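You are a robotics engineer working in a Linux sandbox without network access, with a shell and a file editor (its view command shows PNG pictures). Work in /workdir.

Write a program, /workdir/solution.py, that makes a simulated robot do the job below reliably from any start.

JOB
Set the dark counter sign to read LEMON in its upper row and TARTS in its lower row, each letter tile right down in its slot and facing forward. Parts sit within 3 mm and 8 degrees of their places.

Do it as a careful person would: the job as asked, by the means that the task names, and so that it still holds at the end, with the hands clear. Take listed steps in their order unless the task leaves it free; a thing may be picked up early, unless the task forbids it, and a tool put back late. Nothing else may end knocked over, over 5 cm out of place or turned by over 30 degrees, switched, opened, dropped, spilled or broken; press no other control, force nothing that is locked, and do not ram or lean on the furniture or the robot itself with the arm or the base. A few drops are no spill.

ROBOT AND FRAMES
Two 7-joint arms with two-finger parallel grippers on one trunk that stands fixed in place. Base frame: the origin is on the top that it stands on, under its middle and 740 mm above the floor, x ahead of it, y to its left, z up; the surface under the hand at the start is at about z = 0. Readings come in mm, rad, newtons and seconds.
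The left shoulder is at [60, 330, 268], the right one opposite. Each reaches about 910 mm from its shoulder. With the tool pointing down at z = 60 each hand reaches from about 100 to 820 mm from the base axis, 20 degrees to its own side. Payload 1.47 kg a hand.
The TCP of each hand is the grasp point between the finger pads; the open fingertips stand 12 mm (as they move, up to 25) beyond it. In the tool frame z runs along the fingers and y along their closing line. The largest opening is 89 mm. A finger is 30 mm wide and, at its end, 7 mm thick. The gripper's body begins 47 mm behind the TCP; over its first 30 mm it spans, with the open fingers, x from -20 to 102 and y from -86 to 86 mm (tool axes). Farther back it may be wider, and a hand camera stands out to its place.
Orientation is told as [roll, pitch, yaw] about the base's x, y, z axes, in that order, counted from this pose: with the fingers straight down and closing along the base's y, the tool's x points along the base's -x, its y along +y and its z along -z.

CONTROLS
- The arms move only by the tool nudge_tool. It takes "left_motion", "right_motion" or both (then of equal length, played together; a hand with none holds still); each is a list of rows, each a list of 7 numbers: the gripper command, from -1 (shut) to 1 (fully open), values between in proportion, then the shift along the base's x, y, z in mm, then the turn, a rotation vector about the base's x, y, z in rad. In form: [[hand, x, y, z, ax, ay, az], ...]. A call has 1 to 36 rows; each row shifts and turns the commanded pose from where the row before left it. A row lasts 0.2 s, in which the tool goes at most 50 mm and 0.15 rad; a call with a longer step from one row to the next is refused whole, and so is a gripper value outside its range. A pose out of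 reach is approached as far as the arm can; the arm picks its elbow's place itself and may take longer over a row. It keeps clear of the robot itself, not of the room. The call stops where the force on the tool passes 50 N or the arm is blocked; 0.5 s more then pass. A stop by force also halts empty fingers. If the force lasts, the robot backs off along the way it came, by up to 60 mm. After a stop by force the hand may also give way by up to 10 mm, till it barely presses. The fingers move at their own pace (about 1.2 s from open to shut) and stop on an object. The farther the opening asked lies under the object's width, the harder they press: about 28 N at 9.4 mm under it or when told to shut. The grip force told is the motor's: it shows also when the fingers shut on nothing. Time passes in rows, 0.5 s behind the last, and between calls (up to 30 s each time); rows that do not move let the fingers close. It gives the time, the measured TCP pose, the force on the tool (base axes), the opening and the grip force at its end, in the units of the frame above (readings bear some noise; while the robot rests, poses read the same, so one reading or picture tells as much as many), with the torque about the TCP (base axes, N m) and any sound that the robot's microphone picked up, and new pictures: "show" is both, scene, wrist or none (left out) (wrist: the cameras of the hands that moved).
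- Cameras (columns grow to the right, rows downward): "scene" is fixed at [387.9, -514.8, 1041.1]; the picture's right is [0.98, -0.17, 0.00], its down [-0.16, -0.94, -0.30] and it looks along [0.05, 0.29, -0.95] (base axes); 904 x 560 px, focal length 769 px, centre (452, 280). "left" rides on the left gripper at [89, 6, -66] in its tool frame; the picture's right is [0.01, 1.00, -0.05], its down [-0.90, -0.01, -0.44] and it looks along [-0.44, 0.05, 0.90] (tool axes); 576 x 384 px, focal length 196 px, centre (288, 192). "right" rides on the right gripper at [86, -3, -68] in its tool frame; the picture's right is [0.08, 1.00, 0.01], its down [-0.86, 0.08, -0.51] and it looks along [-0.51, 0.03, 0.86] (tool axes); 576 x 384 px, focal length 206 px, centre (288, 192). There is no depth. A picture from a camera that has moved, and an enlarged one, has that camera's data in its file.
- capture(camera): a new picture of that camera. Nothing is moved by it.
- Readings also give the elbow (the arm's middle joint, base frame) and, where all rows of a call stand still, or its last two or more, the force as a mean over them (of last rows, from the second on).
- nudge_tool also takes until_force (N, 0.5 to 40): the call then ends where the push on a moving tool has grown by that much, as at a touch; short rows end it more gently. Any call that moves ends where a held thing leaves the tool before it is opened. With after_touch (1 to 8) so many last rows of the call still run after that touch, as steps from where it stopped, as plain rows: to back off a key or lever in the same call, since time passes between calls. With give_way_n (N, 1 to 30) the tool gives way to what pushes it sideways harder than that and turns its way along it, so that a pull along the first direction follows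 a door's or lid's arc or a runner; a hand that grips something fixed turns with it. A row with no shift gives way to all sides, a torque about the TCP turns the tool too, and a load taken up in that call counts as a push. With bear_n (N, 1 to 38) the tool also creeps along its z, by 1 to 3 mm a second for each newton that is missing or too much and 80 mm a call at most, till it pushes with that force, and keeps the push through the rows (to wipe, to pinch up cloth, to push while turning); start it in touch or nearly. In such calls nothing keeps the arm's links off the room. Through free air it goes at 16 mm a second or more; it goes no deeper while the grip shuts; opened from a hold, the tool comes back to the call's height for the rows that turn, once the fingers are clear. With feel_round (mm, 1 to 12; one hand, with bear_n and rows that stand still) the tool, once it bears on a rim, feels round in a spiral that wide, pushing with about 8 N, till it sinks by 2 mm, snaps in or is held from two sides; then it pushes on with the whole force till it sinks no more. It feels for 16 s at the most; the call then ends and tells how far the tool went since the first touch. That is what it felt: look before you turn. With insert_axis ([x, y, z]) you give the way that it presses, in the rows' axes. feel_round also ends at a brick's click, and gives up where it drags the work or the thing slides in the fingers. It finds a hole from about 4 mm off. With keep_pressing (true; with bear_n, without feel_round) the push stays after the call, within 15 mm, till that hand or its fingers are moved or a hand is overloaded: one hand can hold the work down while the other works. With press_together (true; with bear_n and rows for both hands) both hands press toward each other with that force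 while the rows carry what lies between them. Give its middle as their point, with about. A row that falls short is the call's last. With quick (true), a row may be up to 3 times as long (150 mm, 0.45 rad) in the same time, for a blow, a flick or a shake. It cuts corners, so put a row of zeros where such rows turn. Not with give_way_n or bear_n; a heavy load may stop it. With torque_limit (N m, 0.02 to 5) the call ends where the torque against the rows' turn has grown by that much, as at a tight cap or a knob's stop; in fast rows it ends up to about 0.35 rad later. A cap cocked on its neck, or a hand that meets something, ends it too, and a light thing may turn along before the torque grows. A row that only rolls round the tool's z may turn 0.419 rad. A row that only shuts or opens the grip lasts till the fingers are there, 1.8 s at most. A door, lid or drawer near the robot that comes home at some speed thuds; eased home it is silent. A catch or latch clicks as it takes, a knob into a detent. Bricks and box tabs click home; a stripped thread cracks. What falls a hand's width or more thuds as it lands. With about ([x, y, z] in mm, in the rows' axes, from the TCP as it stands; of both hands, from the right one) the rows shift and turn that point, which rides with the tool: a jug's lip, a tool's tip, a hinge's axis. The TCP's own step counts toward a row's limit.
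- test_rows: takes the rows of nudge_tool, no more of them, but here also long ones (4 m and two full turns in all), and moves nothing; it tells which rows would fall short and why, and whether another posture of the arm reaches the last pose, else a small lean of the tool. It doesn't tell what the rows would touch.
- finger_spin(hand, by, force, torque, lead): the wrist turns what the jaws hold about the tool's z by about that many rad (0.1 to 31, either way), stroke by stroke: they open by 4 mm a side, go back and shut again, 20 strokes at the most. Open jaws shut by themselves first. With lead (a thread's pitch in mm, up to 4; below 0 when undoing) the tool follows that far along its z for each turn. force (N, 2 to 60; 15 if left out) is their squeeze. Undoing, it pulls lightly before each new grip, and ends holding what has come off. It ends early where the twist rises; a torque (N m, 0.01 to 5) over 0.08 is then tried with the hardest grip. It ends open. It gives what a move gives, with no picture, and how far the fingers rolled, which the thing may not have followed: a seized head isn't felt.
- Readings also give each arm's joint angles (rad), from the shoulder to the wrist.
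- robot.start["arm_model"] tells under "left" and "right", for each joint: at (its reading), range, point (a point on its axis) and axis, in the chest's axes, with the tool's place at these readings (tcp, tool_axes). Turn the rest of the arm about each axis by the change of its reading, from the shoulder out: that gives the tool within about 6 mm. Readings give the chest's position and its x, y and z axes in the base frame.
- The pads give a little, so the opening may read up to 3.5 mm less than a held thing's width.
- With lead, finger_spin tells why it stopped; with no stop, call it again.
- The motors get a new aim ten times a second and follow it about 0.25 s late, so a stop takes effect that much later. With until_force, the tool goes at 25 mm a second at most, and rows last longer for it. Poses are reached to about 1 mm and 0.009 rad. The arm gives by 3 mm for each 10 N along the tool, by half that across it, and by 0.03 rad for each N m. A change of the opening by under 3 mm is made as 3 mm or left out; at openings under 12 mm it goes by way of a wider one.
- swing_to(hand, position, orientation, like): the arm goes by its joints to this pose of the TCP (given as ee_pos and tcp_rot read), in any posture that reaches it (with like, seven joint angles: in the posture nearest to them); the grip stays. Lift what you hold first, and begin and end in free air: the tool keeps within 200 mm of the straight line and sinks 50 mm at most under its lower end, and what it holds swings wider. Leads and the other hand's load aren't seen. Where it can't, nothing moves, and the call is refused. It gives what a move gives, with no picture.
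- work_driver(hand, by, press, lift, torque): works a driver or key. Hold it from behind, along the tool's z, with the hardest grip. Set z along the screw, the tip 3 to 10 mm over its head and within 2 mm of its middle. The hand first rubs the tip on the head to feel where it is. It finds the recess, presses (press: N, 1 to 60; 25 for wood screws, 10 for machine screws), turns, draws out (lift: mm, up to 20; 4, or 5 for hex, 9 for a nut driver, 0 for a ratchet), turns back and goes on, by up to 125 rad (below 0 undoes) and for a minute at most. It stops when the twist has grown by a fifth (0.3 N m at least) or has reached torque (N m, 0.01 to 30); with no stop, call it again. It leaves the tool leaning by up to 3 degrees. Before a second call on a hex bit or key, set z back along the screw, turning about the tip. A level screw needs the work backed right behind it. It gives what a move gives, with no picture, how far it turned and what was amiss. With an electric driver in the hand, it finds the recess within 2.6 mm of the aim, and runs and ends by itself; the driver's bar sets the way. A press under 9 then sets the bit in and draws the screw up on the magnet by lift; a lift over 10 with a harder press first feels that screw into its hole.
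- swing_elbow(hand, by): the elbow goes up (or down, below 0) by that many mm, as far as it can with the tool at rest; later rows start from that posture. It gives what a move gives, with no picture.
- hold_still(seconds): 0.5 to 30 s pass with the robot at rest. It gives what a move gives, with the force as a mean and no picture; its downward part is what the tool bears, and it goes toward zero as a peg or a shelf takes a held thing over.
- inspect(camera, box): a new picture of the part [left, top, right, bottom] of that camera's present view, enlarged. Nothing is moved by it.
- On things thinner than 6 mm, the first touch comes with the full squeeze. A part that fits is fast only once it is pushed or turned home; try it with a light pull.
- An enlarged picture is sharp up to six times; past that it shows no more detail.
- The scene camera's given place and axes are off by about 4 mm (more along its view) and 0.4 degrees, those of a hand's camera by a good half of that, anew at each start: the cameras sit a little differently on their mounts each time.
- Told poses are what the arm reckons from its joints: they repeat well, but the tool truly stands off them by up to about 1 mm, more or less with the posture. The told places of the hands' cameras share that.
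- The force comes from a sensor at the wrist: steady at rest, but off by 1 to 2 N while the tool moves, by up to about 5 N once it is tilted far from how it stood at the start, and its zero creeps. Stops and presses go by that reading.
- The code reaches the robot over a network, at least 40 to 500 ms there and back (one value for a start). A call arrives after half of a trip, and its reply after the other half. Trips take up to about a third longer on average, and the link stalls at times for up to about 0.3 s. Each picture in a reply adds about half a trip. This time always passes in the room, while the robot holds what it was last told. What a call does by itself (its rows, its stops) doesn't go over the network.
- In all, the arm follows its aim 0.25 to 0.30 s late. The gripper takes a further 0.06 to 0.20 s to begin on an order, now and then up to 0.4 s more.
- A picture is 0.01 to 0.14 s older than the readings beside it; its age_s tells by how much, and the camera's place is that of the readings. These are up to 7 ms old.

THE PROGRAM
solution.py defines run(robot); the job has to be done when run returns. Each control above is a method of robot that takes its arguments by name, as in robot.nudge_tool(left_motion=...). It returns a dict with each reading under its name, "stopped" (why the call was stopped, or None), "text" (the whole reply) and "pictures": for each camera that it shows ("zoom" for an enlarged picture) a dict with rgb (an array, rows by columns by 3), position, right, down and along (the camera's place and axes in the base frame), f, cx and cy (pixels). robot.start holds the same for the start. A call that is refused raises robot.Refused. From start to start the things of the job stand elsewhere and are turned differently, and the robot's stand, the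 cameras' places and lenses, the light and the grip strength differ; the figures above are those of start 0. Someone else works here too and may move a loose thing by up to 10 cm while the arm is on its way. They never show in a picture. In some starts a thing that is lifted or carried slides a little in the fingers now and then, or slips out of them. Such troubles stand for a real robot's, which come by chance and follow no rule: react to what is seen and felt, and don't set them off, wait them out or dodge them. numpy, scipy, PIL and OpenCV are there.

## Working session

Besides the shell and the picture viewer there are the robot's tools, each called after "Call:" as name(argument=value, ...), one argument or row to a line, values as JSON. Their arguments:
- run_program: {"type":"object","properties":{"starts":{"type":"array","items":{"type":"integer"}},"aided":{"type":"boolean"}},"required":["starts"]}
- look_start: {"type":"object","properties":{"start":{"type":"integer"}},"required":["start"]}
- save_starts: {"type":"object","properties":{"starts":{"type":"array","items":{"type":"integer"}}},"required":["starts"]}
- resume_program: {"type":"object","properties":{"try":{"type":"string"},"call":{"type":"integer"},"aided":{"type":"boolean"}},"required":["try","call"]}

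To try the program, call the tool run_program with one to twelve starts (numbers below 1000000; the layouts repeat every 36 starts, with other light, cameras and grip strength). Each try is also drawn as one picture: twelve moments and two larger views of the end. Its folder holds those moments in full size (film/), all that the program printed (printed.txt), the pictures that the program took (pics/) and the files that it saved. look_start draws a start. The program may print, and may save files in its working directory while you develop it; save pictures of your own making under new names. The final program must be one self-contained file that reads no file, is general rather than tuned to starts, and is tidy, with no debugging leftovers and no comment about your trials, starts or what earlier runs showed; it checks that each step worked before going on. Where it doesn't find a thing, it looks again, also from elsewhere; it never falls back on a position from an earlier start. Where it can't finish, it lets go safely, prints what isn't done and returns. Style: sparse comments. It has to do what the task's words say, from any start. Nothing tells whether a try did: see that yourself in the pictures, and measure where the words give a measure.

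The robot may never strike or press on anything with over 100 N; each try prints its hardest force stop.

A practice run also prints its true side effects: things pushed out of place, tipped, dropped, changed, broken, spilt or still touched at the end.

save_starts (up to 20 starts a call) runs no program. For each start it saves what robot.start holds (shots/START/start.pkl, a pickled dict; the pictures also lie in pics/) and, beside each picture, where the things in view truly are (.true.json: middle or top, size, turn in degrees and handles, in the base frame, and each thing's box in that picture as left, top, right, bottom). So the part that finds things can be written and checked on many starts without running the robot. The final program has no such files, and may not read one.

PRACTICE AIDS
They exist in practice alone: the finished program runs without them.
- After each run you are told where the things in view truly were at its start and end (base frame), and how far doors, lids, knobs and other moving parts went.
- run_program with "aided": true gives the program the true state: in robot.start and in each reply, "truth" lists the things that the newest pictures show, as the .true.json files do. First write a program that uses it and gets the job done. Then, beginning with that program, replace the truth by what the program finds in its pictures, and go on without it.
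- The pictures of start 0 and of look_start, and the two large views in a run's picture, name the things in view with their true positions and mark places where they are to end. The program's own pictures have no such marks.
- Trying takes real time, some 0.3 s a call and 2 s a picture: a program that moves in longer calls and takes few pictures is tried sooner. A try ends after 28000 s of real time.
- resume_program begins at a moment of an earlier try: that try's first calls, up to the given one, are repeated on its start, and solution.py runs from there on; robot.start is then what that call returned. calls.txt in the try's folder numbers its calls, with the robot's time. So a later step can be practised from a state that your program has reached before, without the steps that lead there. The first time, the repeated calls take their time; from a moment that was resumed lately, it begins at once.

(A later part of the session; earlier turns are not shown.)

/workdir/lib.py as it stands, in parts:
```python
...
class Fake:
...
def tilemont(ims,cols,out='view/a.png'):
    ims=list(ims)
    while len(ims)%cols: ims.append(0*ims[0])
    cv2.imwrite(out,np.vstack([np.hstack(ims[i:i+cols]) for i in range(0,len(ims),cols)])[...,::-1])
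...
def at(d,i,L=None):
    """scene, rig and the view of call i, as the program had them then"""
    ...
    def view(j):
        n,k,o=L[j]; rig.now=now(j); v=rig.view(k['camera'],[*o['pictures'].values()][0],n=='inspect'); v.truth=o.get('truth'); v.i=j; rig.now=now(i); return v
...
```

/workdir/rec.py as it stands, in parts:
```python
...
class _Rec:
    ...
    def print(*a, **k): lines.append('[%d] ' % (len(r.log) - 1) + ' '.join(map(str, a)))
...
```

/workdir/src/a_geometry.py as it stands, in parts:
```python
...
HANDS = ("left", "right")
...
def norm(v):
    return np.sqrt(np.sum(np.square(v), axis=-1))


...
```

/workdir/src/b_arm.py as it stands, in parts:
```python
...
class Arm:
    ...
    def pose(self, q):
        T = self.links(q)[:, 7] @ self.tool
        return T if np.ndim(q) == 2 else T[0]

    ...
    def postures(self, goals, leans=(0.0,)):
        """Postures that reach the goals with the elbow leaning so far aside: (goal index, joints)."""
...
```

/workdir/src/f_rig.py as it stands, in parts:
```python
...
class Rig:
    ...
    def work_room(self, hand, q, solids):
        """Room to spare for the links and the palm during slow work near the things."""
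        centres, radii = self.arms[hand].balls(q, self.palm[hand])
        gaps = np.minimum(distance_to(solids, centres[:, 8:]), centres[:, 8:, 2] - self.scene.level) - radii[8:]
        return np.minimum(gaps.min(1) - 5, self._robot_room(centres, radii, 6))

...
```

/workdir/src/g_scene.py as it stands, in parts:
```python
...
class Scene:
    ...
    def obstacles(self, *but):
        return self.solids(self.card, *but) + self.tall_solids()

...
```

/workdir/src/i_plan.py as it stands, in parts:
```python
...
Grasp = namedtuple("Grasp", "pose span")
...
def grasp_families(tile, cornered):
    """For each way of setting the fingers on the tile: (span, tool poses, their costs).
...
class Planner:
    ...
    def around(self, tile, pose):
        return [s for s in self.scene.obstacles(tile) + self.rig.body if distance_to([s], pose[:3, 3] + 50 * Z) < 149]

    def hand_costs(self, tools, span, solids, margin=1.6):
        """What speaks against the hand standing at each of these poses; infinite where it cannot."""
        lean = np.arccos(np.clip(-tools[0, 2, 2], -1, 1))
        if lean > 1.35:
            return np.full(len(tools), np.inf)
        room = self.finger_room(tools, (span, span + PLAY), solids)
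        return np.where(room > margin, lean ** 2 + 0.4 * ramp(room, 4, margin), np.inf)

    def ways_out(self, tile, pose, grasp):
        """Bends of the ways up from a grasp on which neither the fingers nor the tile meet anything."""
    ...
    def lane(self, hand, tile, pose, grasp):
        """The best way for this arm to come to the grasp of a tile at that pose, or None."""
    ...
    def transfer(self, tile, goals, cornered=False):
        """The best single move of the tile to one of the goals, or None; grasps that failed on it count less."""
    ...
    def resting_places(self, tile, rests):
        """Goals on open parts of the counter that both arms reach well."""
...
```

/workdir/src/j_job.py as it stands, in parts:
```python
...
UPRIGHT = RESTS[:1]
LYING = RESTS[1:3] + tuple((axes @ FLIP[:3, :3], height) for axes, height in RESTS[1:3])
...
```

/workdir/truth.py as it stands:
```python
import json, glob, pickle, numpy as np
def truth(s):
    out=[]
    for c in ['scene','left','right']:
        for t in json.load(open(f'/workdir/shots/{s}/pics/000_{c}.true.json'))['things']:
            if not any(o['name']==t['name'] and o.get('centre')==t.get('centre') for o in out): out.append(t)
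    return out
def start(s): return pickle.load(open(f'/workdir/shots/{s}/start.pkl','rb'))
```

```bash
cd /workdir && export OMP_NUM_THREADS=1 OPENBLAS_NUM_THREADS=1; sed -n 28,56p runs/024_start11/out.txt | cut -c1-200; cat > /tmp/a.py <<'E'
exec(open('lib.py').read())
d='runs/024_start11'
st,sc,rig,v=at(d,242)
print(sc.level,sc.scale)
for t in sc.tiles: print(t.letter,t.pose[:3,3],t.pose[2,:3],t.seat and t.seat[1:])
t=min(sc.tiles,key=lambda t:norm(t.pose[:3,3]-(275,-150,0)))
pl=st.planner
for rests in (UPRIGHT,LYING):
    goals=pl.resting_places(t,rests)
    print(len(goals),[ (g.pose[:3,3],round(g.cost,2)) for g in goals[::8*len(rests)]])
    m=pl.transfer(t,goals)
    print(m and (m.hand,m.cost,m.grasp.pose))
solids=pl.around(t,t.pose)
for span,poses,costs in grasp_families(t,False):
    if len(poses):
        c=costs+pl.hand_costs(t.pose@poses,span,solids)
        if c.min()<np.inf: print(span,poses[0][:3,2],c.min())
ims=[cv2.resize(st.view(j).rgb,(450,300)) for j in (222,225,227,242,244,246)]
tilemont(ims,3)
E
python3 /tmp/a.py
```

```text
[140]    bear [ 0.4 -0.2  3.2] [-6.6, 2.7, 25.2]
[141]    bear [ 0.4 -0.2  3.2] [-7.6, 4.9, 31.4]
[142]    bear [ 0.4 -0.2  3.2] [-7.6, 4.7, 31.5]
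[142]    press -0.8
[145] carry M [ 81. 114.  37.] right 1.0 [ 0.  0. -1.] [351. -44.  65.] 260.4
[152]    rack 0.97 309 [ 0.5 -0.3  1.5] 0.0
[152]    tile 1.0 35 [0.1 0.2 0. ] 0.5
[154]    rack 0.97 167 [-0.6 -0.2  1. ] 0.1
[154]    tile 1.0 17 [-0.1 -0.   0. ] 1.2
[156]    width -0.1 [-0.2, -0.1, 0.2] 27.7
[159] Trying again: a swing ended early: stopped (right hand): the held thing left the tool; the commanded pose is now the measured one
[159] Trying again: the tile has left the fingers
[220] surveyed 14 408.6
[222] carry None [221.  66.  -1.] right 3.4 [ 0.  -1.   0.3] [ 275. -150.   -1.] 428.7
[225]    tile 0.85 60 [0.  0.6 0. ] 0.0
[227]    tile 0.98 58 [ 0.5 -0.   0. ] 0.3
[229]    width -0.1 [0.8, -0.1, 0.1] 27.7
[232]    grip 3.94 [0.5 0.  0.3] 0.6
[236]    grip 3.96 [ 0.7  0.  -0.7] 0.8
[242]    tile 0.9 60 [-0.   0.7  0. ] 0.1
[242] carry None [ 275. -149.   -1.] right 2.8 [ 0. -1. -0.] [ 275. -150.   -1.] 475.2
[244]    tile 0.92 60 [-0.3 -0.   0. ] 0.9
[246]    tile 0.93 58 [-0.2 -0.   0. ] 0.4
[248]    width 0.3 [0.3, 0.0, 0.3] 27.7
[251]    grip 3.63 [0.1 0.  2.7] 1.2
[253]    grip 3.5 [-0.3  0.  -0.1] 0.1
[257]    grip 3.79 [-0.1  0.   0.1] 0.1
[263]    tile 0.95 60 [-0.1  0.9  0. ] 0.3
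[263] carry None [ 275. -149.   -1.] right 3.3 [ 0. -1. -0.] [ 275. -150.   -1.] 525.6
-7.789312883634256 0.9478781275052307
A [410.52 -13.73  36.29] [0. 0. 1.] (1, 1)
C [102.18 159.5   64.72] [0. 0. 1.] (0, 1)
E [141.99 141.7   64.72] [0. 0. 1.] (0, 2)
H [181.79 123.9   64.72] [0. 0. 1.] (0, 3)
L [ 41.48 130.57  36.29] [0. 0. 1.] (1, 0)
T [ 514.5  -154.32   64.72] [0. 0. 1.] (0, 0)
P [ 542.8  -187.49   64.72] [0. 0. 1.] (0, 1)
R [ 571.1  -220.66   64.72] [0. 0. 1.] (0, 2)
U [ 599.4  -253.83   64.72] [0. 0. 1.] (0, 3)
O [ 503.86 -220.71   36.29] [0. 0. 1.] (1, 1)
T [ 524.85 -392.63   24.44] [0. 0. 1.] None
S [ 416.19 -281.4    24.44] [0. 0. 1.] None
N [173.47 -52.91  24.44] [0. 0. 1.] None
None [ 275.   -150.     -1.15] [-0.  1.  0.] None
32 [(array([ 275.  , -150.  ,   24.44]), np.float64(0.65)), (array([325.  , 175.  ,  24.44]), np.float64(0.8)), (array([425.  , 125.  ,  24.44]), np.float64(1.04)), (array([ 125.  , -175.  ,   24.44]), np.float64(1.75))]
None
128 [(array([ 275.  , -150.  ,   -1.15]), np.float64(0.66)), (array([375.  , 150.  ,  -1.15]), np.float64(0.83)), (array([ 125.  , -175.  ,   -1.15]), np.float64(1.67)), (array([275.  , 225.  ,  -1.15]), np.float64(1.8))]
('right', np.float64(2.7872531061501236), array([[ 0.  , -1.  ,  0.  ,  0.  ],
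       [-0.  , -0.  , -1.  , 23.61],
       [ 1.  , -0.  , -0.  ,  0.  ],
       [ 0.  ,  0.  ,  0.  ,  1.  ]]))
34.12361259018831 [ 0.   -0.71  0.71] 3.377040200344157
34.12361259018831 [ 0.   -0.87  0.5 ] 2.757097340264898
34.12361259018831 [ 0.   -0.97  0.26] 2.1581243874996123
34.12361259018831 [ 0. -1. -0.] 1.7703810826157007
34.12361259018831 [ 0.   -0.97 -0.26] 2.0010447548201227
34.12361259018831 [ 0.   -0.87 -0.5 ] 2.4429380749059195
34.12361259018831 [ 0.   -0.71 -0.71] 2.8985224415076116
34.12361259018831 [ 0.   -0.71  0.71] 3.377040200344157
34.12361259018831 [ 0.   -0.87  0.5 ] 2.757097340264898
34.12361259018831 [ 0.   -0.97  0.26] 2.1581243874996123
34.12361259018831 [ 0. -1. -0.] 1.7703810826157007
34.12361259018831 [ 0.   -0.97 -0.26] 2.0010447548201227
34.12361259018831 [ 0.   -0.87 -0.5 ] 2.4429380749059195
34.12361259018831 [ 0.   -0.71 -0.71] 2.8985224415076116
53.08117514029292 [-0.71 -0.71  0.  ] 4.031843334146133
53.08117514029292 [-0.5  -0.87  0.  ] 3.5335564142975224
53.08117514029292 [-0.26 -0.97  0.  ] 2.7403209485510898
53.08117514029292 [ 0. -1.  0.] 2.229142184577232
53.08117514029292 [ 0.26 -0.97  0.  ] 2.740320948551089
53.08117514029292 [ 0.5  -0.87  0.  ] 3.5429847066493974
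53.08117514029292 [ 0.71 -0.71  0.  ] 4.031843334146132
53.08117514029292 [-0.71 -0.71  0.  ] 4.031843334146133
53.08117514029292 [-0.5  -0.87  0.  ] 3.5335564142975224
53.08117514029292 [-0.26 -0.97  0.  ] 2.7403209485510898
53.08117514029292 [ 0. -1.  0.] 2.229142184577232
53.08117514029292 [ 0.26 -0.97  0.  ] 2.740320948551089
53.08117514029292 [ 0.5  -0.87  0.  ] 3.5429847066493974
53.08117514029292 [ 0.71 -0.71  0.  ] 4.031843334146132
```

View /workdir/view/a.png

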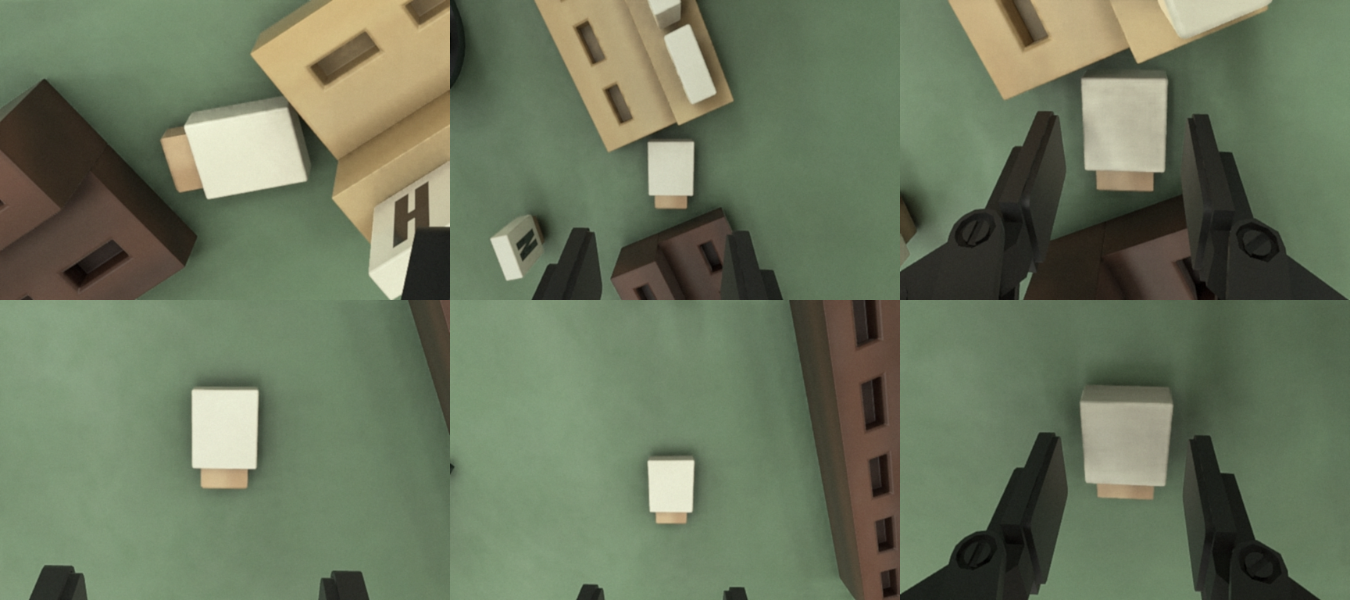

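```bash
cd /workdir && export OMP_NUM_THREADS=1 OPENBLAS_NUM_THREADS=1; cat src/b_arm.py; cat > /tmp/a.py <<'E'
exec(open('lib.py').read())
d='runs/024_start11'
st,sc,rig,v=at(d,242)
t=min(sc.tiles,key=lambda t:norm(t.pose[:3,3]-(275,-150,0)))
pl=st.planner
goals=pl.resting_places(t,UPRIGHT)
solids=pl.around(t,t.pose)
for span,poses,costs in grasp_families(t,False):
    if len(poses):
        c=costs+pl.hand_costs(t.pose@poses,span,solids)
        c2=c+pl.hand_costs(goals[0].pose@poses,span,pl.around(t,goals[0].pose))
        if c2.min()<np.inf:
            g=Grasp(poses[c2.argmin()],span)
            print(span,poses[0][:3,2],poses[0][:3,0],c2.min(),len(list(pl.ways_out(t,t.pose,g))),[bool(pl.lane(h,t,t.pose,g)) for h in HANDS],[sum(bool(pl.lane(h,t,G.pose,g)) for G in goals[:8]) for h in HANDS])
            for h in HANDS:
                q=rig.arms[h].postures(t.pose@g.pose,(0,-.35,.35,-.8,.8))[1]
                print('    ',h,len(q),rig.work_room(h,q,sc.obstacles(t)) if len(q) else '')
E
python3 /tmp/a.py
```

```text
# ---------------------------------------------------------------- the robot's own shape

# Balls (link, x, y, z, radius) about the right shoulder, with all joints at zero; the left arm mirrors them.
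LINK_BALLS = np.array([
    (1, 0, 0, -55, 50), (1, 0, 0, 0, 50), (1, 0, 45, 0, 48),
    (2, 0, 78, 0, 51), (2, 0, 84, 60, 46), (2, 0, 78, 120, 51), (2, 0, 15, 120, 50), (2, 0, 0, 175, 49),
    (3, 12, 0, 235, 48), (3, 50, 0, 290, 47), (3, 52, -40, 293, 46),
    (4, 52, -70, 293, 48), (4, 14, -76, 345, 43), (4, -25, -68, 398, 46), (4, -25, -5, 402, 44),
    (4, -25, 0, 455, 42),
    (5, -25, -8, 505, 40), (5, -25, -45, 545, 35), (5, -25, -68, 590, 35), (5, -25, -58, 635, 43),
    (6, -25, -5, 635, 44), (6, -65, 0, 640, 44), (6, -101, 0, 600, 45), (6, -101, 0, 665, 42),
    (6, -101, 0, 715, 54)], float)


def tip_reach(width):
    """How far the fingertips stand beyond the TCP: they swing on 55 mm links."""
    return np.sqrt(55.0 ** 2 - (width / 2 - 9) ** 2) - 29.8


def finger_balls(width):
    tip, pad = tip_reach(width), width / 2
    plate = grid(np.linspace(-11.5, 11.5, 5), [pad + 3.5], tip - np.linspace(3.5, 38, 7), [3.7])
    ends = grid((-14.5, 14.5), (pad + 1, pad + 6), [tip - 0.5], [0.6])
    back = grid((-8, 0, 8), [pad + 9], tip - np.linspace(16, 40, 4), [4.7])
    pivot, joint = np.array([35.0, -91.0]), np.array([pad + 26, tip - 61])
    along = unit(joint - pivot)
    bend = pivot + 42 * along + 18 * np.array([along[1], -along[0]])
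    links = [(0, y, z, 10.5) for y, z in
             ((pad + 10, tip - 47), (pad + 18, tip - 55), joint - (1, 1), (joint + bend) / 2, bend, (bend + pivot) / 2)]
    one = np.vstack([plate, ends, back, links])
    return np.vstack([one, one * (1, -1, 1, 1)])


def rough_finger_balls(width):
    tip, pad = tip_reach(width), width / 2
    return np.array([(0, s * y, z, r) for s in (-1, 1) for y, z, r in
                     ((pad + 4, tip - 10, 19), (pad + 10, tip - 38, 20), (pad + 25, tip - 72, 22))])


def palm_balls(lens):
    front = grid([0], np.linspace(-32, 32, 4), [-64], [23])
    middle = grid([0], (-22, 0, 22), [-90], [32])
    back = grid([0], (-13, 13), [-125], [41])
    case = grid([-45], [0], (-108, -90), [22])
    camera = [(*(lens + (5, 0, -9)), 22), (*(lens * 0.75 + (4, 0, -42)), 14), (*(lens * 0.5 + (8, 0, -72)), 14)]
    return np.vstack([front, middle, back, case, camera])


def hand_solids(tool, width):
    tip, pad = tip_reach(width), width / 2
    solids = [box(tool, (-22, -52, -150), (22, 52, -46)), box(tool, (-38, -52, -150), (38, 52, -85))]
    for s in (-1, 1):
        solids += [box(tool, (-16, s * pad, tip - 44), (16, s * (pad + 7), tip)),
                   box(tool, (-13, s * (pad + 6), tip - 44), (13, s * (pad + 14), tip - 10)),
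                   box(tool, (-11, s * (pad + 2), -95), (11, s * (pad + 22), tip - 38)),
                   box(tool, (-11, s * 10, -95), (11, s * (pad + 44), tip - 48))]
    return solids


def trunk_solids():
    """The mast between the arms: its foot, its plate, its head and room for its leaning post."""
    origin = frame()
    posts = [box(frame((-8, 0, 105), turn(-lean * Y)), (-20, -17, 0), (20, 17, 640), 12) for lean in (0.21, 0.255)]
    return [box(origin, (-54, -54, -12), (54, 54, 46), 54), box(origin, (-45, -42, 40), (45, 42, 88), 30),
            box(origin, (-112, -28, 85), (74, 28, 111), 6), box(origin, (-185, -55, 715), (-55, 55, 880)), *posts]


class Arm:
    """Kinematics of one arm; joint vectors may come in batches."""

    def __init__(self, model, chest):
        self.limits = np.array(model["range"], float)
        T, axes, points = frame(chest), [], []
        for at, point, axis in zip(model["at"], model["point"], unit(np.array(model["axis"], float))):
            axes.append(T[:3, :3] @ axis)
            points.append(apply(T, [point])[0])
            T = T @ frame(point, turn(-at * axis)) @ frame(-np.array(point))
        self.axes, self.points = np.array(axes), np.array(points)
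        self.tool = T @ frame(model["tcp"], turn(turn_of(np.array(model["tool_axes"]).T)))
        self.shoulder = self.points[0]
        self.signs = np.sign(self.axes.sum(1))
        self.bulk = LINK_BALLS[:, 1:4] * (1, -np.sign(self.shoulder[1]), 1) + self.shoulder
        self.skews = [np.cross(np.eye(3), a) for a in self.axes]
        foot = frame(self.shoulder * (1, 1, 0))
        self.base = [box(foot, (-48, -48, 0), (48, 48, 215), 48), box(foot, (-64, -64, -12), (64, 64, 16), 64),
                     box(foot, (-94, -78, -12), (76, 78, 2)), box(foot, (-100, -25, 0), (0, 25, 65))]

    def links(self, q):
        q = np.atleast_2d(q)
        out = [frame(np.zeros((len(q), 3)))]
        for i, K in enumerate(self.skews):
            R = np.eye(3) + np.sin(q[:, i, None, None]) * K + (1 - np.cos(q[:, i, None, None])) * (K @ K)
            out.append(out[-1] @ frame(self.points[i] - R @ self.points[i], R))
        return np.stack(out, 1)

    def pose(self, q):
        T = self.links(q)[:, 7] @ self.tool
        return T if np.ndim(q) == 2 else T[0]

    def balls(self, q, on_tool):
        """Centres (n, balls, 3) and radii of the links' balls, then of those given in the tool frame."""
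        links = self.links(q)
        own = links[:, LINK_BALLS[:, 0].astype(int)]
        centres = np.einsum("nkij,kj->nki", own[..., :3, :3], self.bulk) + own[..., :3, 3]
        tool = apply(links[:, 7] @ self.tool, on_tool[:, :3])
        return np.concatenate([centres, tool], 1), np.r_[LINK_BALLS[:, 4], on_tool[:, 3]]

    def follow(self, goals, q, rounds=30, clamp=False):
        """Least joint motion from q to the goals, and whether each was reached."""
        q = np.array(q, float, ndmin=2)
        goals = np.broadcast_to(goals, (len(q), 4, 4))
        busy = np.arange(len(q))
        for _ in range(rounds):
            links = self.links(q[busy])
            tool = links[:, 7] @ self.tool
            error = np.c_[(goals[busy, :3, 3] - tool[:, :3, 3]) / 300,
                          turn_of(goals[busy, :3, :3] @ tool[:, :3, :3].swapaxes(1, 2))]
            far = norm(error) > 3e-4
            busy, links, tool, error = busy[far], links[far, :7], tool[far], error[far]
            if not len(busy):
                break
            axes = np.einsum("nkij,kj->nki", links[..., :3, :3], self.axes)
            points = np.einsum("nkij,kj->nki", links[..., :3, :3], self.points) + links[..., :3, 3]
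            Jt = np.concatenate([np.cross(axes, tool[:, None, :3, 3] - points) / 300, axes], 2)
            step = (Jt @ np.linalg.solve(Jt.swapaxes(1, 2) @ Jt + 1e-3 * np.eye(6), error[..., None]))[..., 0]
            q[busy] += step * np.minimum(1, 0.3 / np.abs(step).max(1))[:, None]
            if clamp:
                q[:, :6] = np.clip(q[:, :6], self.limits[:6, 0] + 0.1, self.limits[:6, 1] - 0.1)
        reached = np.ones(len(q), bool)
        reached[busy] = False
        return q, reached

    def slack(self, q):
        return np.minimum(q - self.limits[:, 0], self.limits[:, 1] - q).min(-1)

    def postures(self, goals, leans=(0.0,)):
        """Postures that reach the goals with the elbow leaning so far aside: (goal index, joints)."""
        goals = np.reshape(goals, (-1, 4, 4))
        index = np.repeat(np.arange(len(goals)), len(leans))
        lean = np.tile(leans, len(goals))
        G = goals[index]
        wrist = G[:, :3, 3] - 247 * G[:, :3, 2] - self.shoulder
        heading = np.arctan2(wrist[:, 1], wrist[:, 0])
        facing = turn(np.outer(heading, Z))
        wrist = wrist - 76 * unit(np.cross(G[:, :3, 2], facing[:, :, 1]))
        upper, fore, span = 297.7, 351.2, np.clip(norm(wrist), 125, 640)
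        rise = np.arctan2(wrist[:, 2], np.sum(wrist * facing[:, :, 0], 1))
        pitch = np.pi / 2 - rise - np.arccos((upper ** 2 + span ** 2 - fore ** 2) / (2 * upper * span)) - 0.177
        elbow = np.pi + 0.4 - np.arccos((upper ** 2 + fore ** 2 - span ** 2) / (2 * upper * fore))
        upper_arm = turn(unit(wrist) * lean[:, None]) @ facing @ turn(np.outer(pitch, Y))
        hand = (upper_arm @ turn(np.outer(elbow, Y))).swapaxes(1, 2) @ G[:, :3, :3] @ self.tool[:3, :3].T
        shoulder, wrist_joints = self._angles(upper_arm), self._angles(hand)
        shoulder = np.where((np.abs(shoulder[0][:, 2]) < np.pi / 2)[:, None], *shoulder)
        seeds = np.vstack([np.c_[shoulder, elbow, w] for w in wrist_joints])
        keep = np.abs(seeds[:, 4]) < 2.2
        index = np.tile(index, 2)[keep]
        q, reached = self.follow(goals[index], seeds[keep] * self.signs, clamp=True)
        q[:, 6] = wrap(q[:, 6])
        good = reached & (self.slack(q) > 0.06)
        return index[good], q[good]

    @staticmethod
    def _angles(R):
        """Both sets of z-y-z angles of the rotations."""
        a, c = np.arctan2(R[:, 1, 2], R[:, 0, 2]), np.arctan2(R[:, 2, 1], -R[:, 2, 0])
        b = np.arccos(np.clip(R[:, 2, 2], -1, 1))
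        return np.c_[a, b, c], np.c_[wrap(a + np.pi), -b, wrap(c + np.pi)]
34.12361259018831 [ 0.   -0.97 -0.26] [ 0.    0.26 -0.97] 3.8950715925017327 12 [True, True] [0, 0]
     left 8 [ 40.2   40.21  40.2   31.7  -18.84  40.21  40.2   26.01]
     right 6 [ 40.18  -3.73  40.21 -10.89  40.21  40.21]
34.12361259018831 [ 0.   -0.87 -0.5 ] [ 0.    0.5  -0.87] 3.53956078613807 12 [True, True] [0, 0]
     left 8 [ 14.99  14.99 -22.48  14.97  14.99  14.99  14.99  14.97]
     right 7 [14.94 15.   15.   15.02 14.99 14.99 14.99]
34.12361259018831 [ 0.   -0.71 -0.71] [ 0.    0.71 -0.71] 3.5153727165756967 12 [False, False] [2, 4]
     left 5 [-11.56 -12.37 -11.57 -27.37 -11.54]
     right 6 [-11.59 -11.56 -11.57 -11.56 -12.59 -12.71]
34.12361259018831 [ 0.   -0.97 -0.26] [ 0.   -0.26  0.97] 3.8950715925017327 12 [True, False] [1, 1]
     left 8 [  1.2    1.2    1.19   1.2  -18.89   1.2    1.2    1.2 ]
     right 6 [ -0.16  -3.7   -0.14 -10.8   -0.14  -0.14]
34.12361259018831 [ 0.   -0.87 -0.5 ] [ 0.   -0.5   0.87] 3.53956078613807 12 [False, False] [2, 3]
     left 8 [-29.35 -29.35 -29.37 -29.38 -29.35 -29.35 -29.35 -29.37]
     right 5 [-27.72 -27.68 -27.69 -27.69 -27.68]
34.12361259018831 [ 0.   -0.71 -0.71] [ 0.   -0.71  0.71] 3.5153727165756967 12 [False, False] [4, 6]
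     left 4 [-30.36 -30.36 -30.36 -30.35]
     right 7 [-27.38 -27.35 -27.35 -27.35 -27.35 -27.35 -27.35]
```

```bash
cd /workdir && cat src/f_rig.py
```

```text
# ---------------------------------------------------------------- moving the arms

TRAVEL_FLOOR, CEILING, ARM_GAP = 120.0, 850.0, 45.0
SWING_LEAN = -0.8  # with the upper arm farther back, a swing may end in another posture
JOINT_SWEEP = np.array([600.0, 650, 500, 550, 300, 280, 120])
STIFFNESS = 2.0  # N per mm by which the arm gives
NO_BALLS = np.zeros((0, 4))
REST_SHAPES = ((-0.75, 2.15), (-0.45, 2.1), (-0.1, 1.75), (-0.2, 1.2), (-0.75, 1.85), (-0.5, 1.55))
REST_POSTURES = np.array([(heading, pitch, 0, elbow, 0, np.pi - pitch - elbow, 0)
                          for heading in np.arange(-2.8, 2.81, 0.2) for pitch, elbow in REST_SHAPES])


def other(hand):
    return HANDS[1 - HANDS.index(hand)]


def joint_distance(a, b):
    return norm((a - b) * JOINT_SWEEP)


def joint_line(a, b):
    return np.linspace(a, b, 2 + int(joint_distance(a, b) / 18))


def along_path(path):
    return np.vstack([joint_line(a, b) for a, b in zip(path, path[1:])])


def ball_gaps(a, a_radii, b, b_radii):
    """Least gap between two batches of balls."""
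    squares = np.sum(a * a, -1)[..., None] + np.sum(b * b, -1)[..., None, :] - 2 * a @ np.swapaxes(b, -1, -2)
    return (np.sqrt(np.maximum(squares, 0)) - a_radii[:, None] - b_radii).min((-1, -2))


class Rig:
    """The robot with its readings, its cameras and collision-free motion."""

    def __init__(self, robot, scene):
        self.robot, self.scene, self.now = robot, scene, robot.start
        self.random = np.random.default_rng(0)
        self.arms = {h: Arm(robot.start["arm_model"][h], robot.start["chest position"]) for h in HANDS}
        self.aim = {h: self.tool(h) for h in HANDS}
        self.grip = {h: FULL_OPEN for h in HANDS}
        self.held = dict.fromkeys(HANDS)  # tiles, posed in the tool's frame
        self.cameras = {name: Camera(name, p, self.aim.get(name)) for name, p in robot.start["pictures"].items()}
        self.palm = {h: palm_balls(self.cameras[h].mount[:3, 3]) for h in HANDS}
        self.body = scene.body = trunk_solids() + self.arms["left"].base + self.arms["right"].base
        self.pillars = [box(frame(arm.shoulder), (-50, -50, -250), (50, 50, 50), 50) for arm in self.arms.values()]

    def joints(self, hand):
        return np.array(self.now[f"{hand}_joint angles"], float)

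    def tool(self, hand):
        axes = Rotation.from_euler("xyz", self.now[f"{hand}_tcp_rot"]).as_matrix() @ TOOL_DOWN
        return frame(self.now[f"{hand}_ee_pos"], axes)

    def width(self, hand):
        return float(np.clip(self.now[f"{hand}_width"], 0, FULL_OPEN))

    def carried(self, hand):
        """The held tile as it hangs in the room."""
        return self.held[hand].placed(self.tool(hand) @ self.held[hand].pose)

    def rough_balls(self, hand, q=None):
        tile = self.held[hand]
        load = np.c_[apply(tile.pose, [0 * Z, -26 * Z]), (29, 16)] if tile else NO_BALLS
        on_tool = np.vstack([self.palm[hand], rough_finger_balls(self.width(hand)), load])
        return self.arms[hand].balls(self.joints(hand) if q is None else q, on_tool)

    def view(self, name, picture, enlarged=False):
        solids, balls = self.body, []
        for hand in HANDS:
            solids = solids + hand_solids(self.tool(hand), self.width(hand))
            solids += self.carried(hand).solids() if self.held[hand] else []
            centres, radii = self.arms[hand].balls(self.joints(hand), NO_BALLS if hand == name else self.palm[hand])
            balls.append(np.c_[centres[0], radii])
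        return View(self.cameras[name], picture, enlarged, solids, np.vstack(balls), self.scene)

    def photo(self, name):
        return self.view(name, self.robot.capture(camera=name)["pictures"][name])

    def close_up(self, hand, points):
        """An enlarged picture of the part of the hand camera's view that holds the points."""
        camera = self.cameras[hand]
        local = apply(inverse(self.tool(hand) @ camera.mount @ camera.correction()), points)
        pixels = np.clip(camera.centre + camera.f * local[:, :2] / np.maximum(local[:, 2:], 1), 0, camera.size)
        half = camera.size / 2 * np.clip(np.max((np.ptp(pixels, axis=0) + 4) / camera.size), 1 / 6, 1)
        middle = np.clip((pixels.min(0) + pixels.max(0)) / 2, half, camera.size - half)
        part = [int(round(v)) for v in (*(middle - half), *(middle + half))]
        return self.view(hand, self.robot.inspect(camera=hand, box=part)["pictures"]["zoom"], True)

    def _robot_room(self, centres, radii, margin):
        """Room left to the wall, the trunk, both arms' bases and the arm's own upper links."""
        link = np.r_[LINK_BALLS[:, 0], np.full(len(radii) - len(LINK_BALLS), 7)]
        wall = self.scene.counter.from_wall(centres) - radii - np.where(link <= 2, 8, 22)
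        moving, outer, inner = link >= 3, link >= 5, link <= 2
        body = np.minimum(distance_to(self.body, centres[:, moving]), distance_to(self.pillars, centres[:, moving]) - 23)
        own = ball_gaps(centres[:, outer], radii[outer], centres[:, inner], radii[inner]) - 10
        hand_balls, forearm = link == 7, (link == 3) | (link == 4)
        folded = ball_gaps(centres[:, hand_balls], radii[hand_balls], centres[:, forearm], radii[forearm])
        return np.minimum(wall[:, 2:].min(1), np.min([(body - radii[moving]).min(1), own, folded], 0) - margin)

    def travel_room(self, hand, q):
        """Room to spare, in mm, for passing through these postures above all the low things."""
        centres, radii = self.rough_balls(hand, q)
        floor = np.minimum(centres[..., 2] - TRAVEL_FLOOR, CEILING - centres[..., 2]) - radii
        things = distance_to(self.scene.tall_solids(), centres[:, 8:]) - radii[8:] - 18
        lean = 200 * (np.atleast_2d(q)[:, 1] - SWING_LEAN)
        room = np.min([floor.min(1), things.min(1), lean, self._robot_room(centres, radii, 16)], 0)
        return np.minimum(room, self.scene.counter.inset(centres[:, -1]) - 60) if self.held[hand] else room

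    def work_room(self, hand, q, solids):
        """Room to spare for the links and the palm during slow work near the things."""
        centres, radii = self.arms[hand].balls(q, self.palm[hand])
        gaps = np.minimum(distance_to(solids, centres[:, 8:]), centres[:, 8:, 2] - self.scene.level) - radii[8:]
        return np.minimum(gaps.min(1) - 5, self._robot_room(centres, radii, 6))

    def padded_balls(self, hand, q=None):
        """The arm's balls with its share of the gap that the arms keep; the shoulder stays put and needs less."""
        centres, radii = self.rough_balls(hand, q)
        return centres, radii + np.interp(np.arange(len(radii)), (1, 8), (0, ARM_GAP / 2))

    def arm_gap(self, hand, q):
        return ball_gaps(*self.padded_balls(hand, q), *self.padded_balls(other(hand)))

    def plan_path(self, hand, goal, past_arm):
        """Postures on a free way to the goal, or None; near its ends the way may be as tight as they are."""
        arm, start = self.arms[hand], self.joints(hand)

        def room(q):
            return np.minimum(self.travel_room(hand, q), self.arm_gap(hand, q) if past_arm else np.inf)

        def free_part(a, b):
            q = joint_line(a, b)
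            eased = np.min([lack * ramp(joint_distance(q, end), 200, 60) for end, lack in zip(ends, lacks)], 0)
            return np.cumprod(room(q) >= eased).mean()

        ends = np.array([start, goal])
        lacks = np.minimum(room(ends), 0) - 2
        if lacks[1] < -20:
            return None
        if free_part(start, goal) == 1:
            return [start, goal]
        trees = [[[start]], [[goal]]]
        for attempt in range(900):
            grown = attempt % 2
            if attempt < 6:
                raised = shifted(arm.pose(ends[grown]), Z * 60 * (1 + attempt // 2))
                wish = arm.follow(raised, ends[grown])[0][0]
            elif attempt % 6 < 2:
                wish = np.r_[self.random.choice(REST_POSTURES)[:6], ends[grown][6]]
            else:
                spread = min(0.25 + attempt / 200, 1.2)
                wish = start + self.random.random(7) * (goal - start) + self.random.normal(0, spread, 7)
            wish = np.clip(wish, arm.limits[:, 0] + 0.1, arm.limits[:, 1] - 0.1)
            branch = min(trees[grown], key=lambda b: joint_distance(b[-1], wish))
            step = (wish - branch[-1]) * min(1, 400 / max(joint_distance(branch[-1], wish), 1))
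            part = free_part(branch[-1], branch[-1] + step)
            if part < 0.25:
                continue
            trees[grown].append(branch + [branch[-1] + step * (part - 0.1)])
            facing = min(trees[1 - grown], key=lambda b: joint_distance(b[-1], trees[grown][-1][-1]))
            if free_part(trees[grown][-1][-1], facing[-1]) == 1:
                path = trees[grown][-1] + facing[::-1]
                return self._shortened(path[::-1] if grown else path, free_part)
        return None

    @staticmethod
    def _shortened(path, free_part):
        short, at = [path[0]], 0
        while at < len(path) - 1:
            at = next(k for k in range(len(path) - 1, at, -1) if k == at + 1 or free_part(path[at], path[k]) == 1)
            short.append(path[at])
        return short

    def _swing(self, hand, a, b):
        """Goes from a to b by the joints, in parts that stay near the straight line and that the arm accepts."""
        track = self.arms[hand].pose(np.linspace(a, b, 9))
        places = track[:, :3, 3]
        direct = (norm(places - np.linspace(places[0], places[-1], 9)).max() < 130
                  and places[:, 2].min() > places[[0, -1], 2].min() - 25)
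        if direct:
            angles = Rotation.from_matrix(track[-1, :3, :3] @ TOOL_DOWN).as_euler("xyz")
            try:
                self.now = self.robot.swing_to(hand=hand, position=places[-1].tolist(), orientation=angles.tolist(),
                                               like=b.tolist())
            except self.robot.Refused as refusal:
                if joint_distance(a, b) < 60:
                    raise Trouble(f"a swing was refused: {refusal}") from None
                direct = False
        if not direct:
            self._run_path(hand, [a, (a + b) / 2, b])
            return
        self.aim[hand] = self.tool(hand) if self.now["stopped"] else track[-1]
        if self.now["stopped"]:
            raise Surprise(f"a swing ended early: {self.now['stopped']}")
        if norm(self.rough_balls(hand)[0] - self.rough_balls(hand, b)[0]).max() > 60:
            raise Trouble("the arm took another posture")

    def _run_path(self, hand, path):
        for a, b in zip(path, path[1:]):
            if joint_distance(a, b) > 3:
                self._swing(hand, a, b)

    def go(self, hand, goal, then=(), alone=False):
        """Travels to a posture; the other arm first makes way for that and for the postures to follow."""
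        then, idle = np.vstack([goal, *then]), other(hand)
        for _ in range(2):
            path = self.plan_path(hand, goal, alone)
            if path is None:
                raise Trouble("no free way for the arm")
            if not (alone or self.make_way(idle, np.vstack([along_path(path)[1::2], then]))):
                path = self.make_way(idle, then) and self.plan_path(hand, goal, True)
            if path:
                return self._run_path(hand, path)
            self.make_way(hand, REST_POSTURES[::len(REST_SHAPES)])
        raise Trouble("the other arm cannot make way")

    def make_way(self, hand, needed):
        """Parks this arm clear of the other arm's needed postures; whether it is clear of them."""
        if self.arm_gap(other(hand), needed).min() >= 0:
            return True
        now, wanted = self.joints(hand), self.padded_balls(other(hand), needed)
        rests = REST_POSTURES + np.clip(now[6], -2.5, 2.5) * np.eye(7)[6]
        rests = np.vstack([rests, rests + self.random.uniform(-1, 1, rests.shape) * (0.1, 0.1, 1.2, 0.3, 0.5, 0.4, 0.5)])
        rests = rests[np.minimum(self.travel_room(hand, rests), self.arm_gap(hand, rests)) > 0]
        gaps = np.array([ball_gaps(*self.padded_balls(hand, q), *wanted).min() for q in rests])
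        inward = -rests[:, 0] * np.sign(self.arms[hand].shoulder[1])
        cost = (0.3 * joint_distance(rests, now) - 2 * np.minimum(gaps, 135) + 600 * ramp(inward, -1.0, 2.0)
                + 200 * (rests[:, 2] != 0))
        cost[gaps <= 0] = np.inf
        for _ in range(min(3, np.sum(gaps > 0))):
            rest = rests[cost.argmin()]
            if path := self.plan_path(hand, rest, True):
                self._run_path(hand, path)
                return True
            cost += 900 * ramp(np.abs(rests[:, 0] - rest[0]), 1.5, 0.3)
        return False

    def rows(self, hand, poses, step):
        rows, at = [], self.aim[hand]
        for T in poses:
            shift, spin = T[:3, 3] - at[:3, 3], turn_of(T[:3, :3] @ at[:3, :3].T)
            count = 1 + int(max(norm(shift) / step, norm(spin) / min(0.12, step / 60)))
            rows += [[float(v) for v in (2 * self.grip[hand] / FULL_OPEN - 1, *shift / count, *spin / count)]] * count
            at = T
        return rows

    def line(self, hand, *poses, step=16.0, **options):
        """Moves straight through the poses; gives the reason if it was stopped."""
        rows = self.rows(hand, poses, step)
        for first in range(0, len(rows), 36):
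            self.now = self.robot.nudge_tool(**{f"{hand}_motion": rows[first:first + 36]}, **options)
            if self.now["stopped"]:
                self.aim[hand] = self.tool(hand)
                return self.now["stopped"]
        self.aim[hand] = poses[-1]
        return "the arm fell short" if norm(self.tool(hand)[:3, 3] - poses[-1][:3, 3]) > 8 else None

    def move(self, hand, *poses, **options):
        if stopped := self.line(hand, *poses, **options):
            raise Surprise(f"a move ended early: {stopped}")

    def creep(self, hand, *poses):
        self.move(hand, *poses, step=5.0, until_force=7.0)

    def load(self, hand):
        return float(self.now[f"{hand}_contact_force"][2])

    def feel_down(self, hand, force):
        """Feels round for the hole under the held thing; whether it was felt to enter."""
        free = self.load(hand)
        self.now = self.robot.nudge_tool(**{f"{hand}_motion": self.rows(hand, [self.aim[hand]] * 3, 1)},
                                         bear_n=force, feel_round=2.5, insert_axis=[0, 0, -1])
        self.aim[hand] = shifted(self.tool(hand), (free - self.load(hand)) / STIFFNESS * Z)
        return "sank" in (self.now["stopped"] or "")

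    def bear(self, hand, place, force):
        """Presses down in small steps, steering for the place, until the tool is there or meets that force."""
        for _ in range(20):
            way = place - self.tool(hand)[:3, 3]
            last = way[2] > 0 or self.load(hand) > force
            shift = np.r_[np.clip(0.8 * way[:2], -2, 2), 0 if last else -2.4]
            self.line(hand, shifted(self.aim[hand], shift), step=1.3)
            DEBUG.append(("bear", (self.tool(hand)[:3, 3] - place).round(1), self.now[f"{hand}_contact_force"]))
            if last or self.now["stopped"]:
                break

    def is_caught(self, hand, free):
        """Lifts a little; whether more than the tile's weight hangs on the hand."""
        height = self.tool(hand)[2, 3]
        for _ in range(5):
            self.line(hand, shifted(self.aim[hand], 4 * Z), step=2.1)
            if self.load(hand) < free - 2.8:
                return True
            if self.tool(hand)[2, 3] > height + 3:
                break
        return False

    def back_off(self, hand, pose):
        """Goes to a pose just out of touch, where the arm is at its aim again."""
        self.line(hand, pose, step=4.0)
        self.aim[hand] = self.tool(hand)

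    def set_grip(self, hand, width):
        if abs(width - self.grip[hand]) > 1:
            self.grip[hand] = float(width)
            self.line(hand, self.aim[hand])

    def travel_cost(self, hand, q):
        travel = np.abs(q - self.joints(hand))
        upright, flipped = np.abs(q[:, 1]) < 0.07, ramp(q[:, 5], 0.4, 0) + ramp(np.abs(q[:, 4]), 1.3, 2.3)
        return travel.max(1) + 0.3 * travel.sum(1) + 3.0 * (self.arm_gap(hand, q) < 0) + 2.0 * upright + 8.0 * flipped

    def stations(self, hand, tools):
        """Free postures for the tool poses: (pose index, joints, cost of getting there)."""
        index, q = self.arms[hand].postures(tools, (0.0, self.random.uniform(-0.7, 0.7)))
        if len(q):
            free = (self.travel_room(hand, q) > 3) & (self.arms[hand].slack(q) > 0.12)
            index, q = index[free], q[free]
        if not len(q):
            return index, q, np.zeros(0)
        return index, q, self.travel_cost(hand, q)

    def tools_at(self, hand, eyes, lean):
        """Tool poses that put the camera at the eyes, pointing down within lean and turned at random."""
        count = len(eyes)
        tilt = np.c_[self.random.uniform(-lean, lean, (count, 2)), np.zeros(count)]
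        axes = turn(tilt) @ turn(np.outer(self.random.uniform(-np.pi, np.pi, count), Z)) @ TOOL_DOWN
        return frame(eyes - axes @ self.cameras[hand].mount[:3, 3], axes)

    def in_sight(self, hand, tools, points):
        """For each tool pose and point, whether it is in the picture and not behind the fingers."""
        camera = self.cameras[hand]
        local = apply(inverse(tools @ camera.mount), points)
        pixels = camera.f * local[..., :2] / np.maximum(local[..., 2:], 1)
        fingers = hand_solids(frame(), self.width(hand))
        return (np.all(np.abs(pixels) < camera.size / 2 - 8, -1)
                & ~hidden(camera.mount[:3, 3], apply(inverse(tools), points), fingers, 5))

    def seek_view(self, hands, eyes, points, gain):
        """Takes a camera to an eye with a high gain(eyes, which points they see); gives that hand and that gain."""
        scene = self.scene
        eyes = eyes[(scene.counter.from_wall(eyes) > 50) & (distance_to(self.body + scene.tall_solids(), eyes) > 70)]
        shoulders = [box(frame(arm.shoulder), (-65, -65, -60), (65, 65, 55), 65) for arm in self.arms.values()]
        clear = ~hidden(eyes[:, None], points, self.body + shoulders + scene.solids())
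        promise = gain(eyes, clear)
        for attempt in range(4):
            options = []
            for hand in hands:
                chance = promise ** (4 - attempt) * ramp(norm(eyes - self.arms[hand].shoulder), 900, 700)
                if chance.sum() > 0:
                    pick = self.random.choice(len(eyes), 600, p=chance / chance.sum())
                    tools = self.tools_at(hand, eyes[pick], 0.35 + 0.15 * attempt)
                    gains = gain(eyes[pick], clear[pick] & self.in_sight(hand, tools, points))
                    top = np.argsort(-gains)[:250]
                    index, q, cost = self.stations(hand, tools[top])
                    options += [(g / (1 + 0.1 * c), g, hand, p) for g, c, p in zip(gains[top][index], cost, q) if g > 0]
            for _, gained, hand, q in sorted(options, key=lambda o: -o[0])[:2]:
                try:
                    self.go(hand, q)
                    return hand, gained
                except Surprise:
                    raise
                except Trouble as trouble:
                    DEBUG.append(("viewpoint", trouble))
        return None, 0.0

    def eyes_over(self, points, spread, low, high, count=1200):
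        eyes = points[self.random.integers(len(points), size=count)] + self.random.uniform(-spread, spread, (count, 3))
        return np.c_[eyes[:, :2], self.random.uniform(low, high, count)]

    def trace(self, hand, q, tools):
        """Joints (n, steps, 7) of straight moves through the tool poses (n, steps), and whether they can be made."""
        arm, passed, possible = self.arms[hand], [], True
        for k in range(tools.shape[1]):
            before, (q, reached) = q, arm.follow(tools[:, k], q, rounds=12)
            possible = possible & reached & (arm.slack(q) > 0.05) & (np.abs(q - before).max(-1) < 0.6)
            passed.append(q)
        return np.stack(passed, 1), possible

    def rise(self, hand, height):
        """Brings all of the hand above the height: straight up if the arm can, else by a swing."""
        centres, radii = self.rough_balls(hand)
        lack = height - np.min(centres[0, len(LINK_BALLS):, 2] - radii[len(LINK_BALLS):])
        if lack <= 0:
            return
        tools = shifted(self.aim[hand], np.outer(np.linspace(0, lack, 6), Z))
        q, possible = self.trace(hand, self.joints(hand), tools[None])
        room = self.travel_room(hand, q[0])
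        if possible[0] and room.min() > min(room[0], 0) - 5 and not self.line(hand, tools[-1], step=30):
            return
        eyes = self.eyes_over(tools[:, :3, 3], 250, height + 130, height + 160, 200)
        _, q, cost = self.stations(hand, self.tools_at(hand, eyes, 0.2))
        if len(q):
            self.go(hand, q[cost.argmin()])
```

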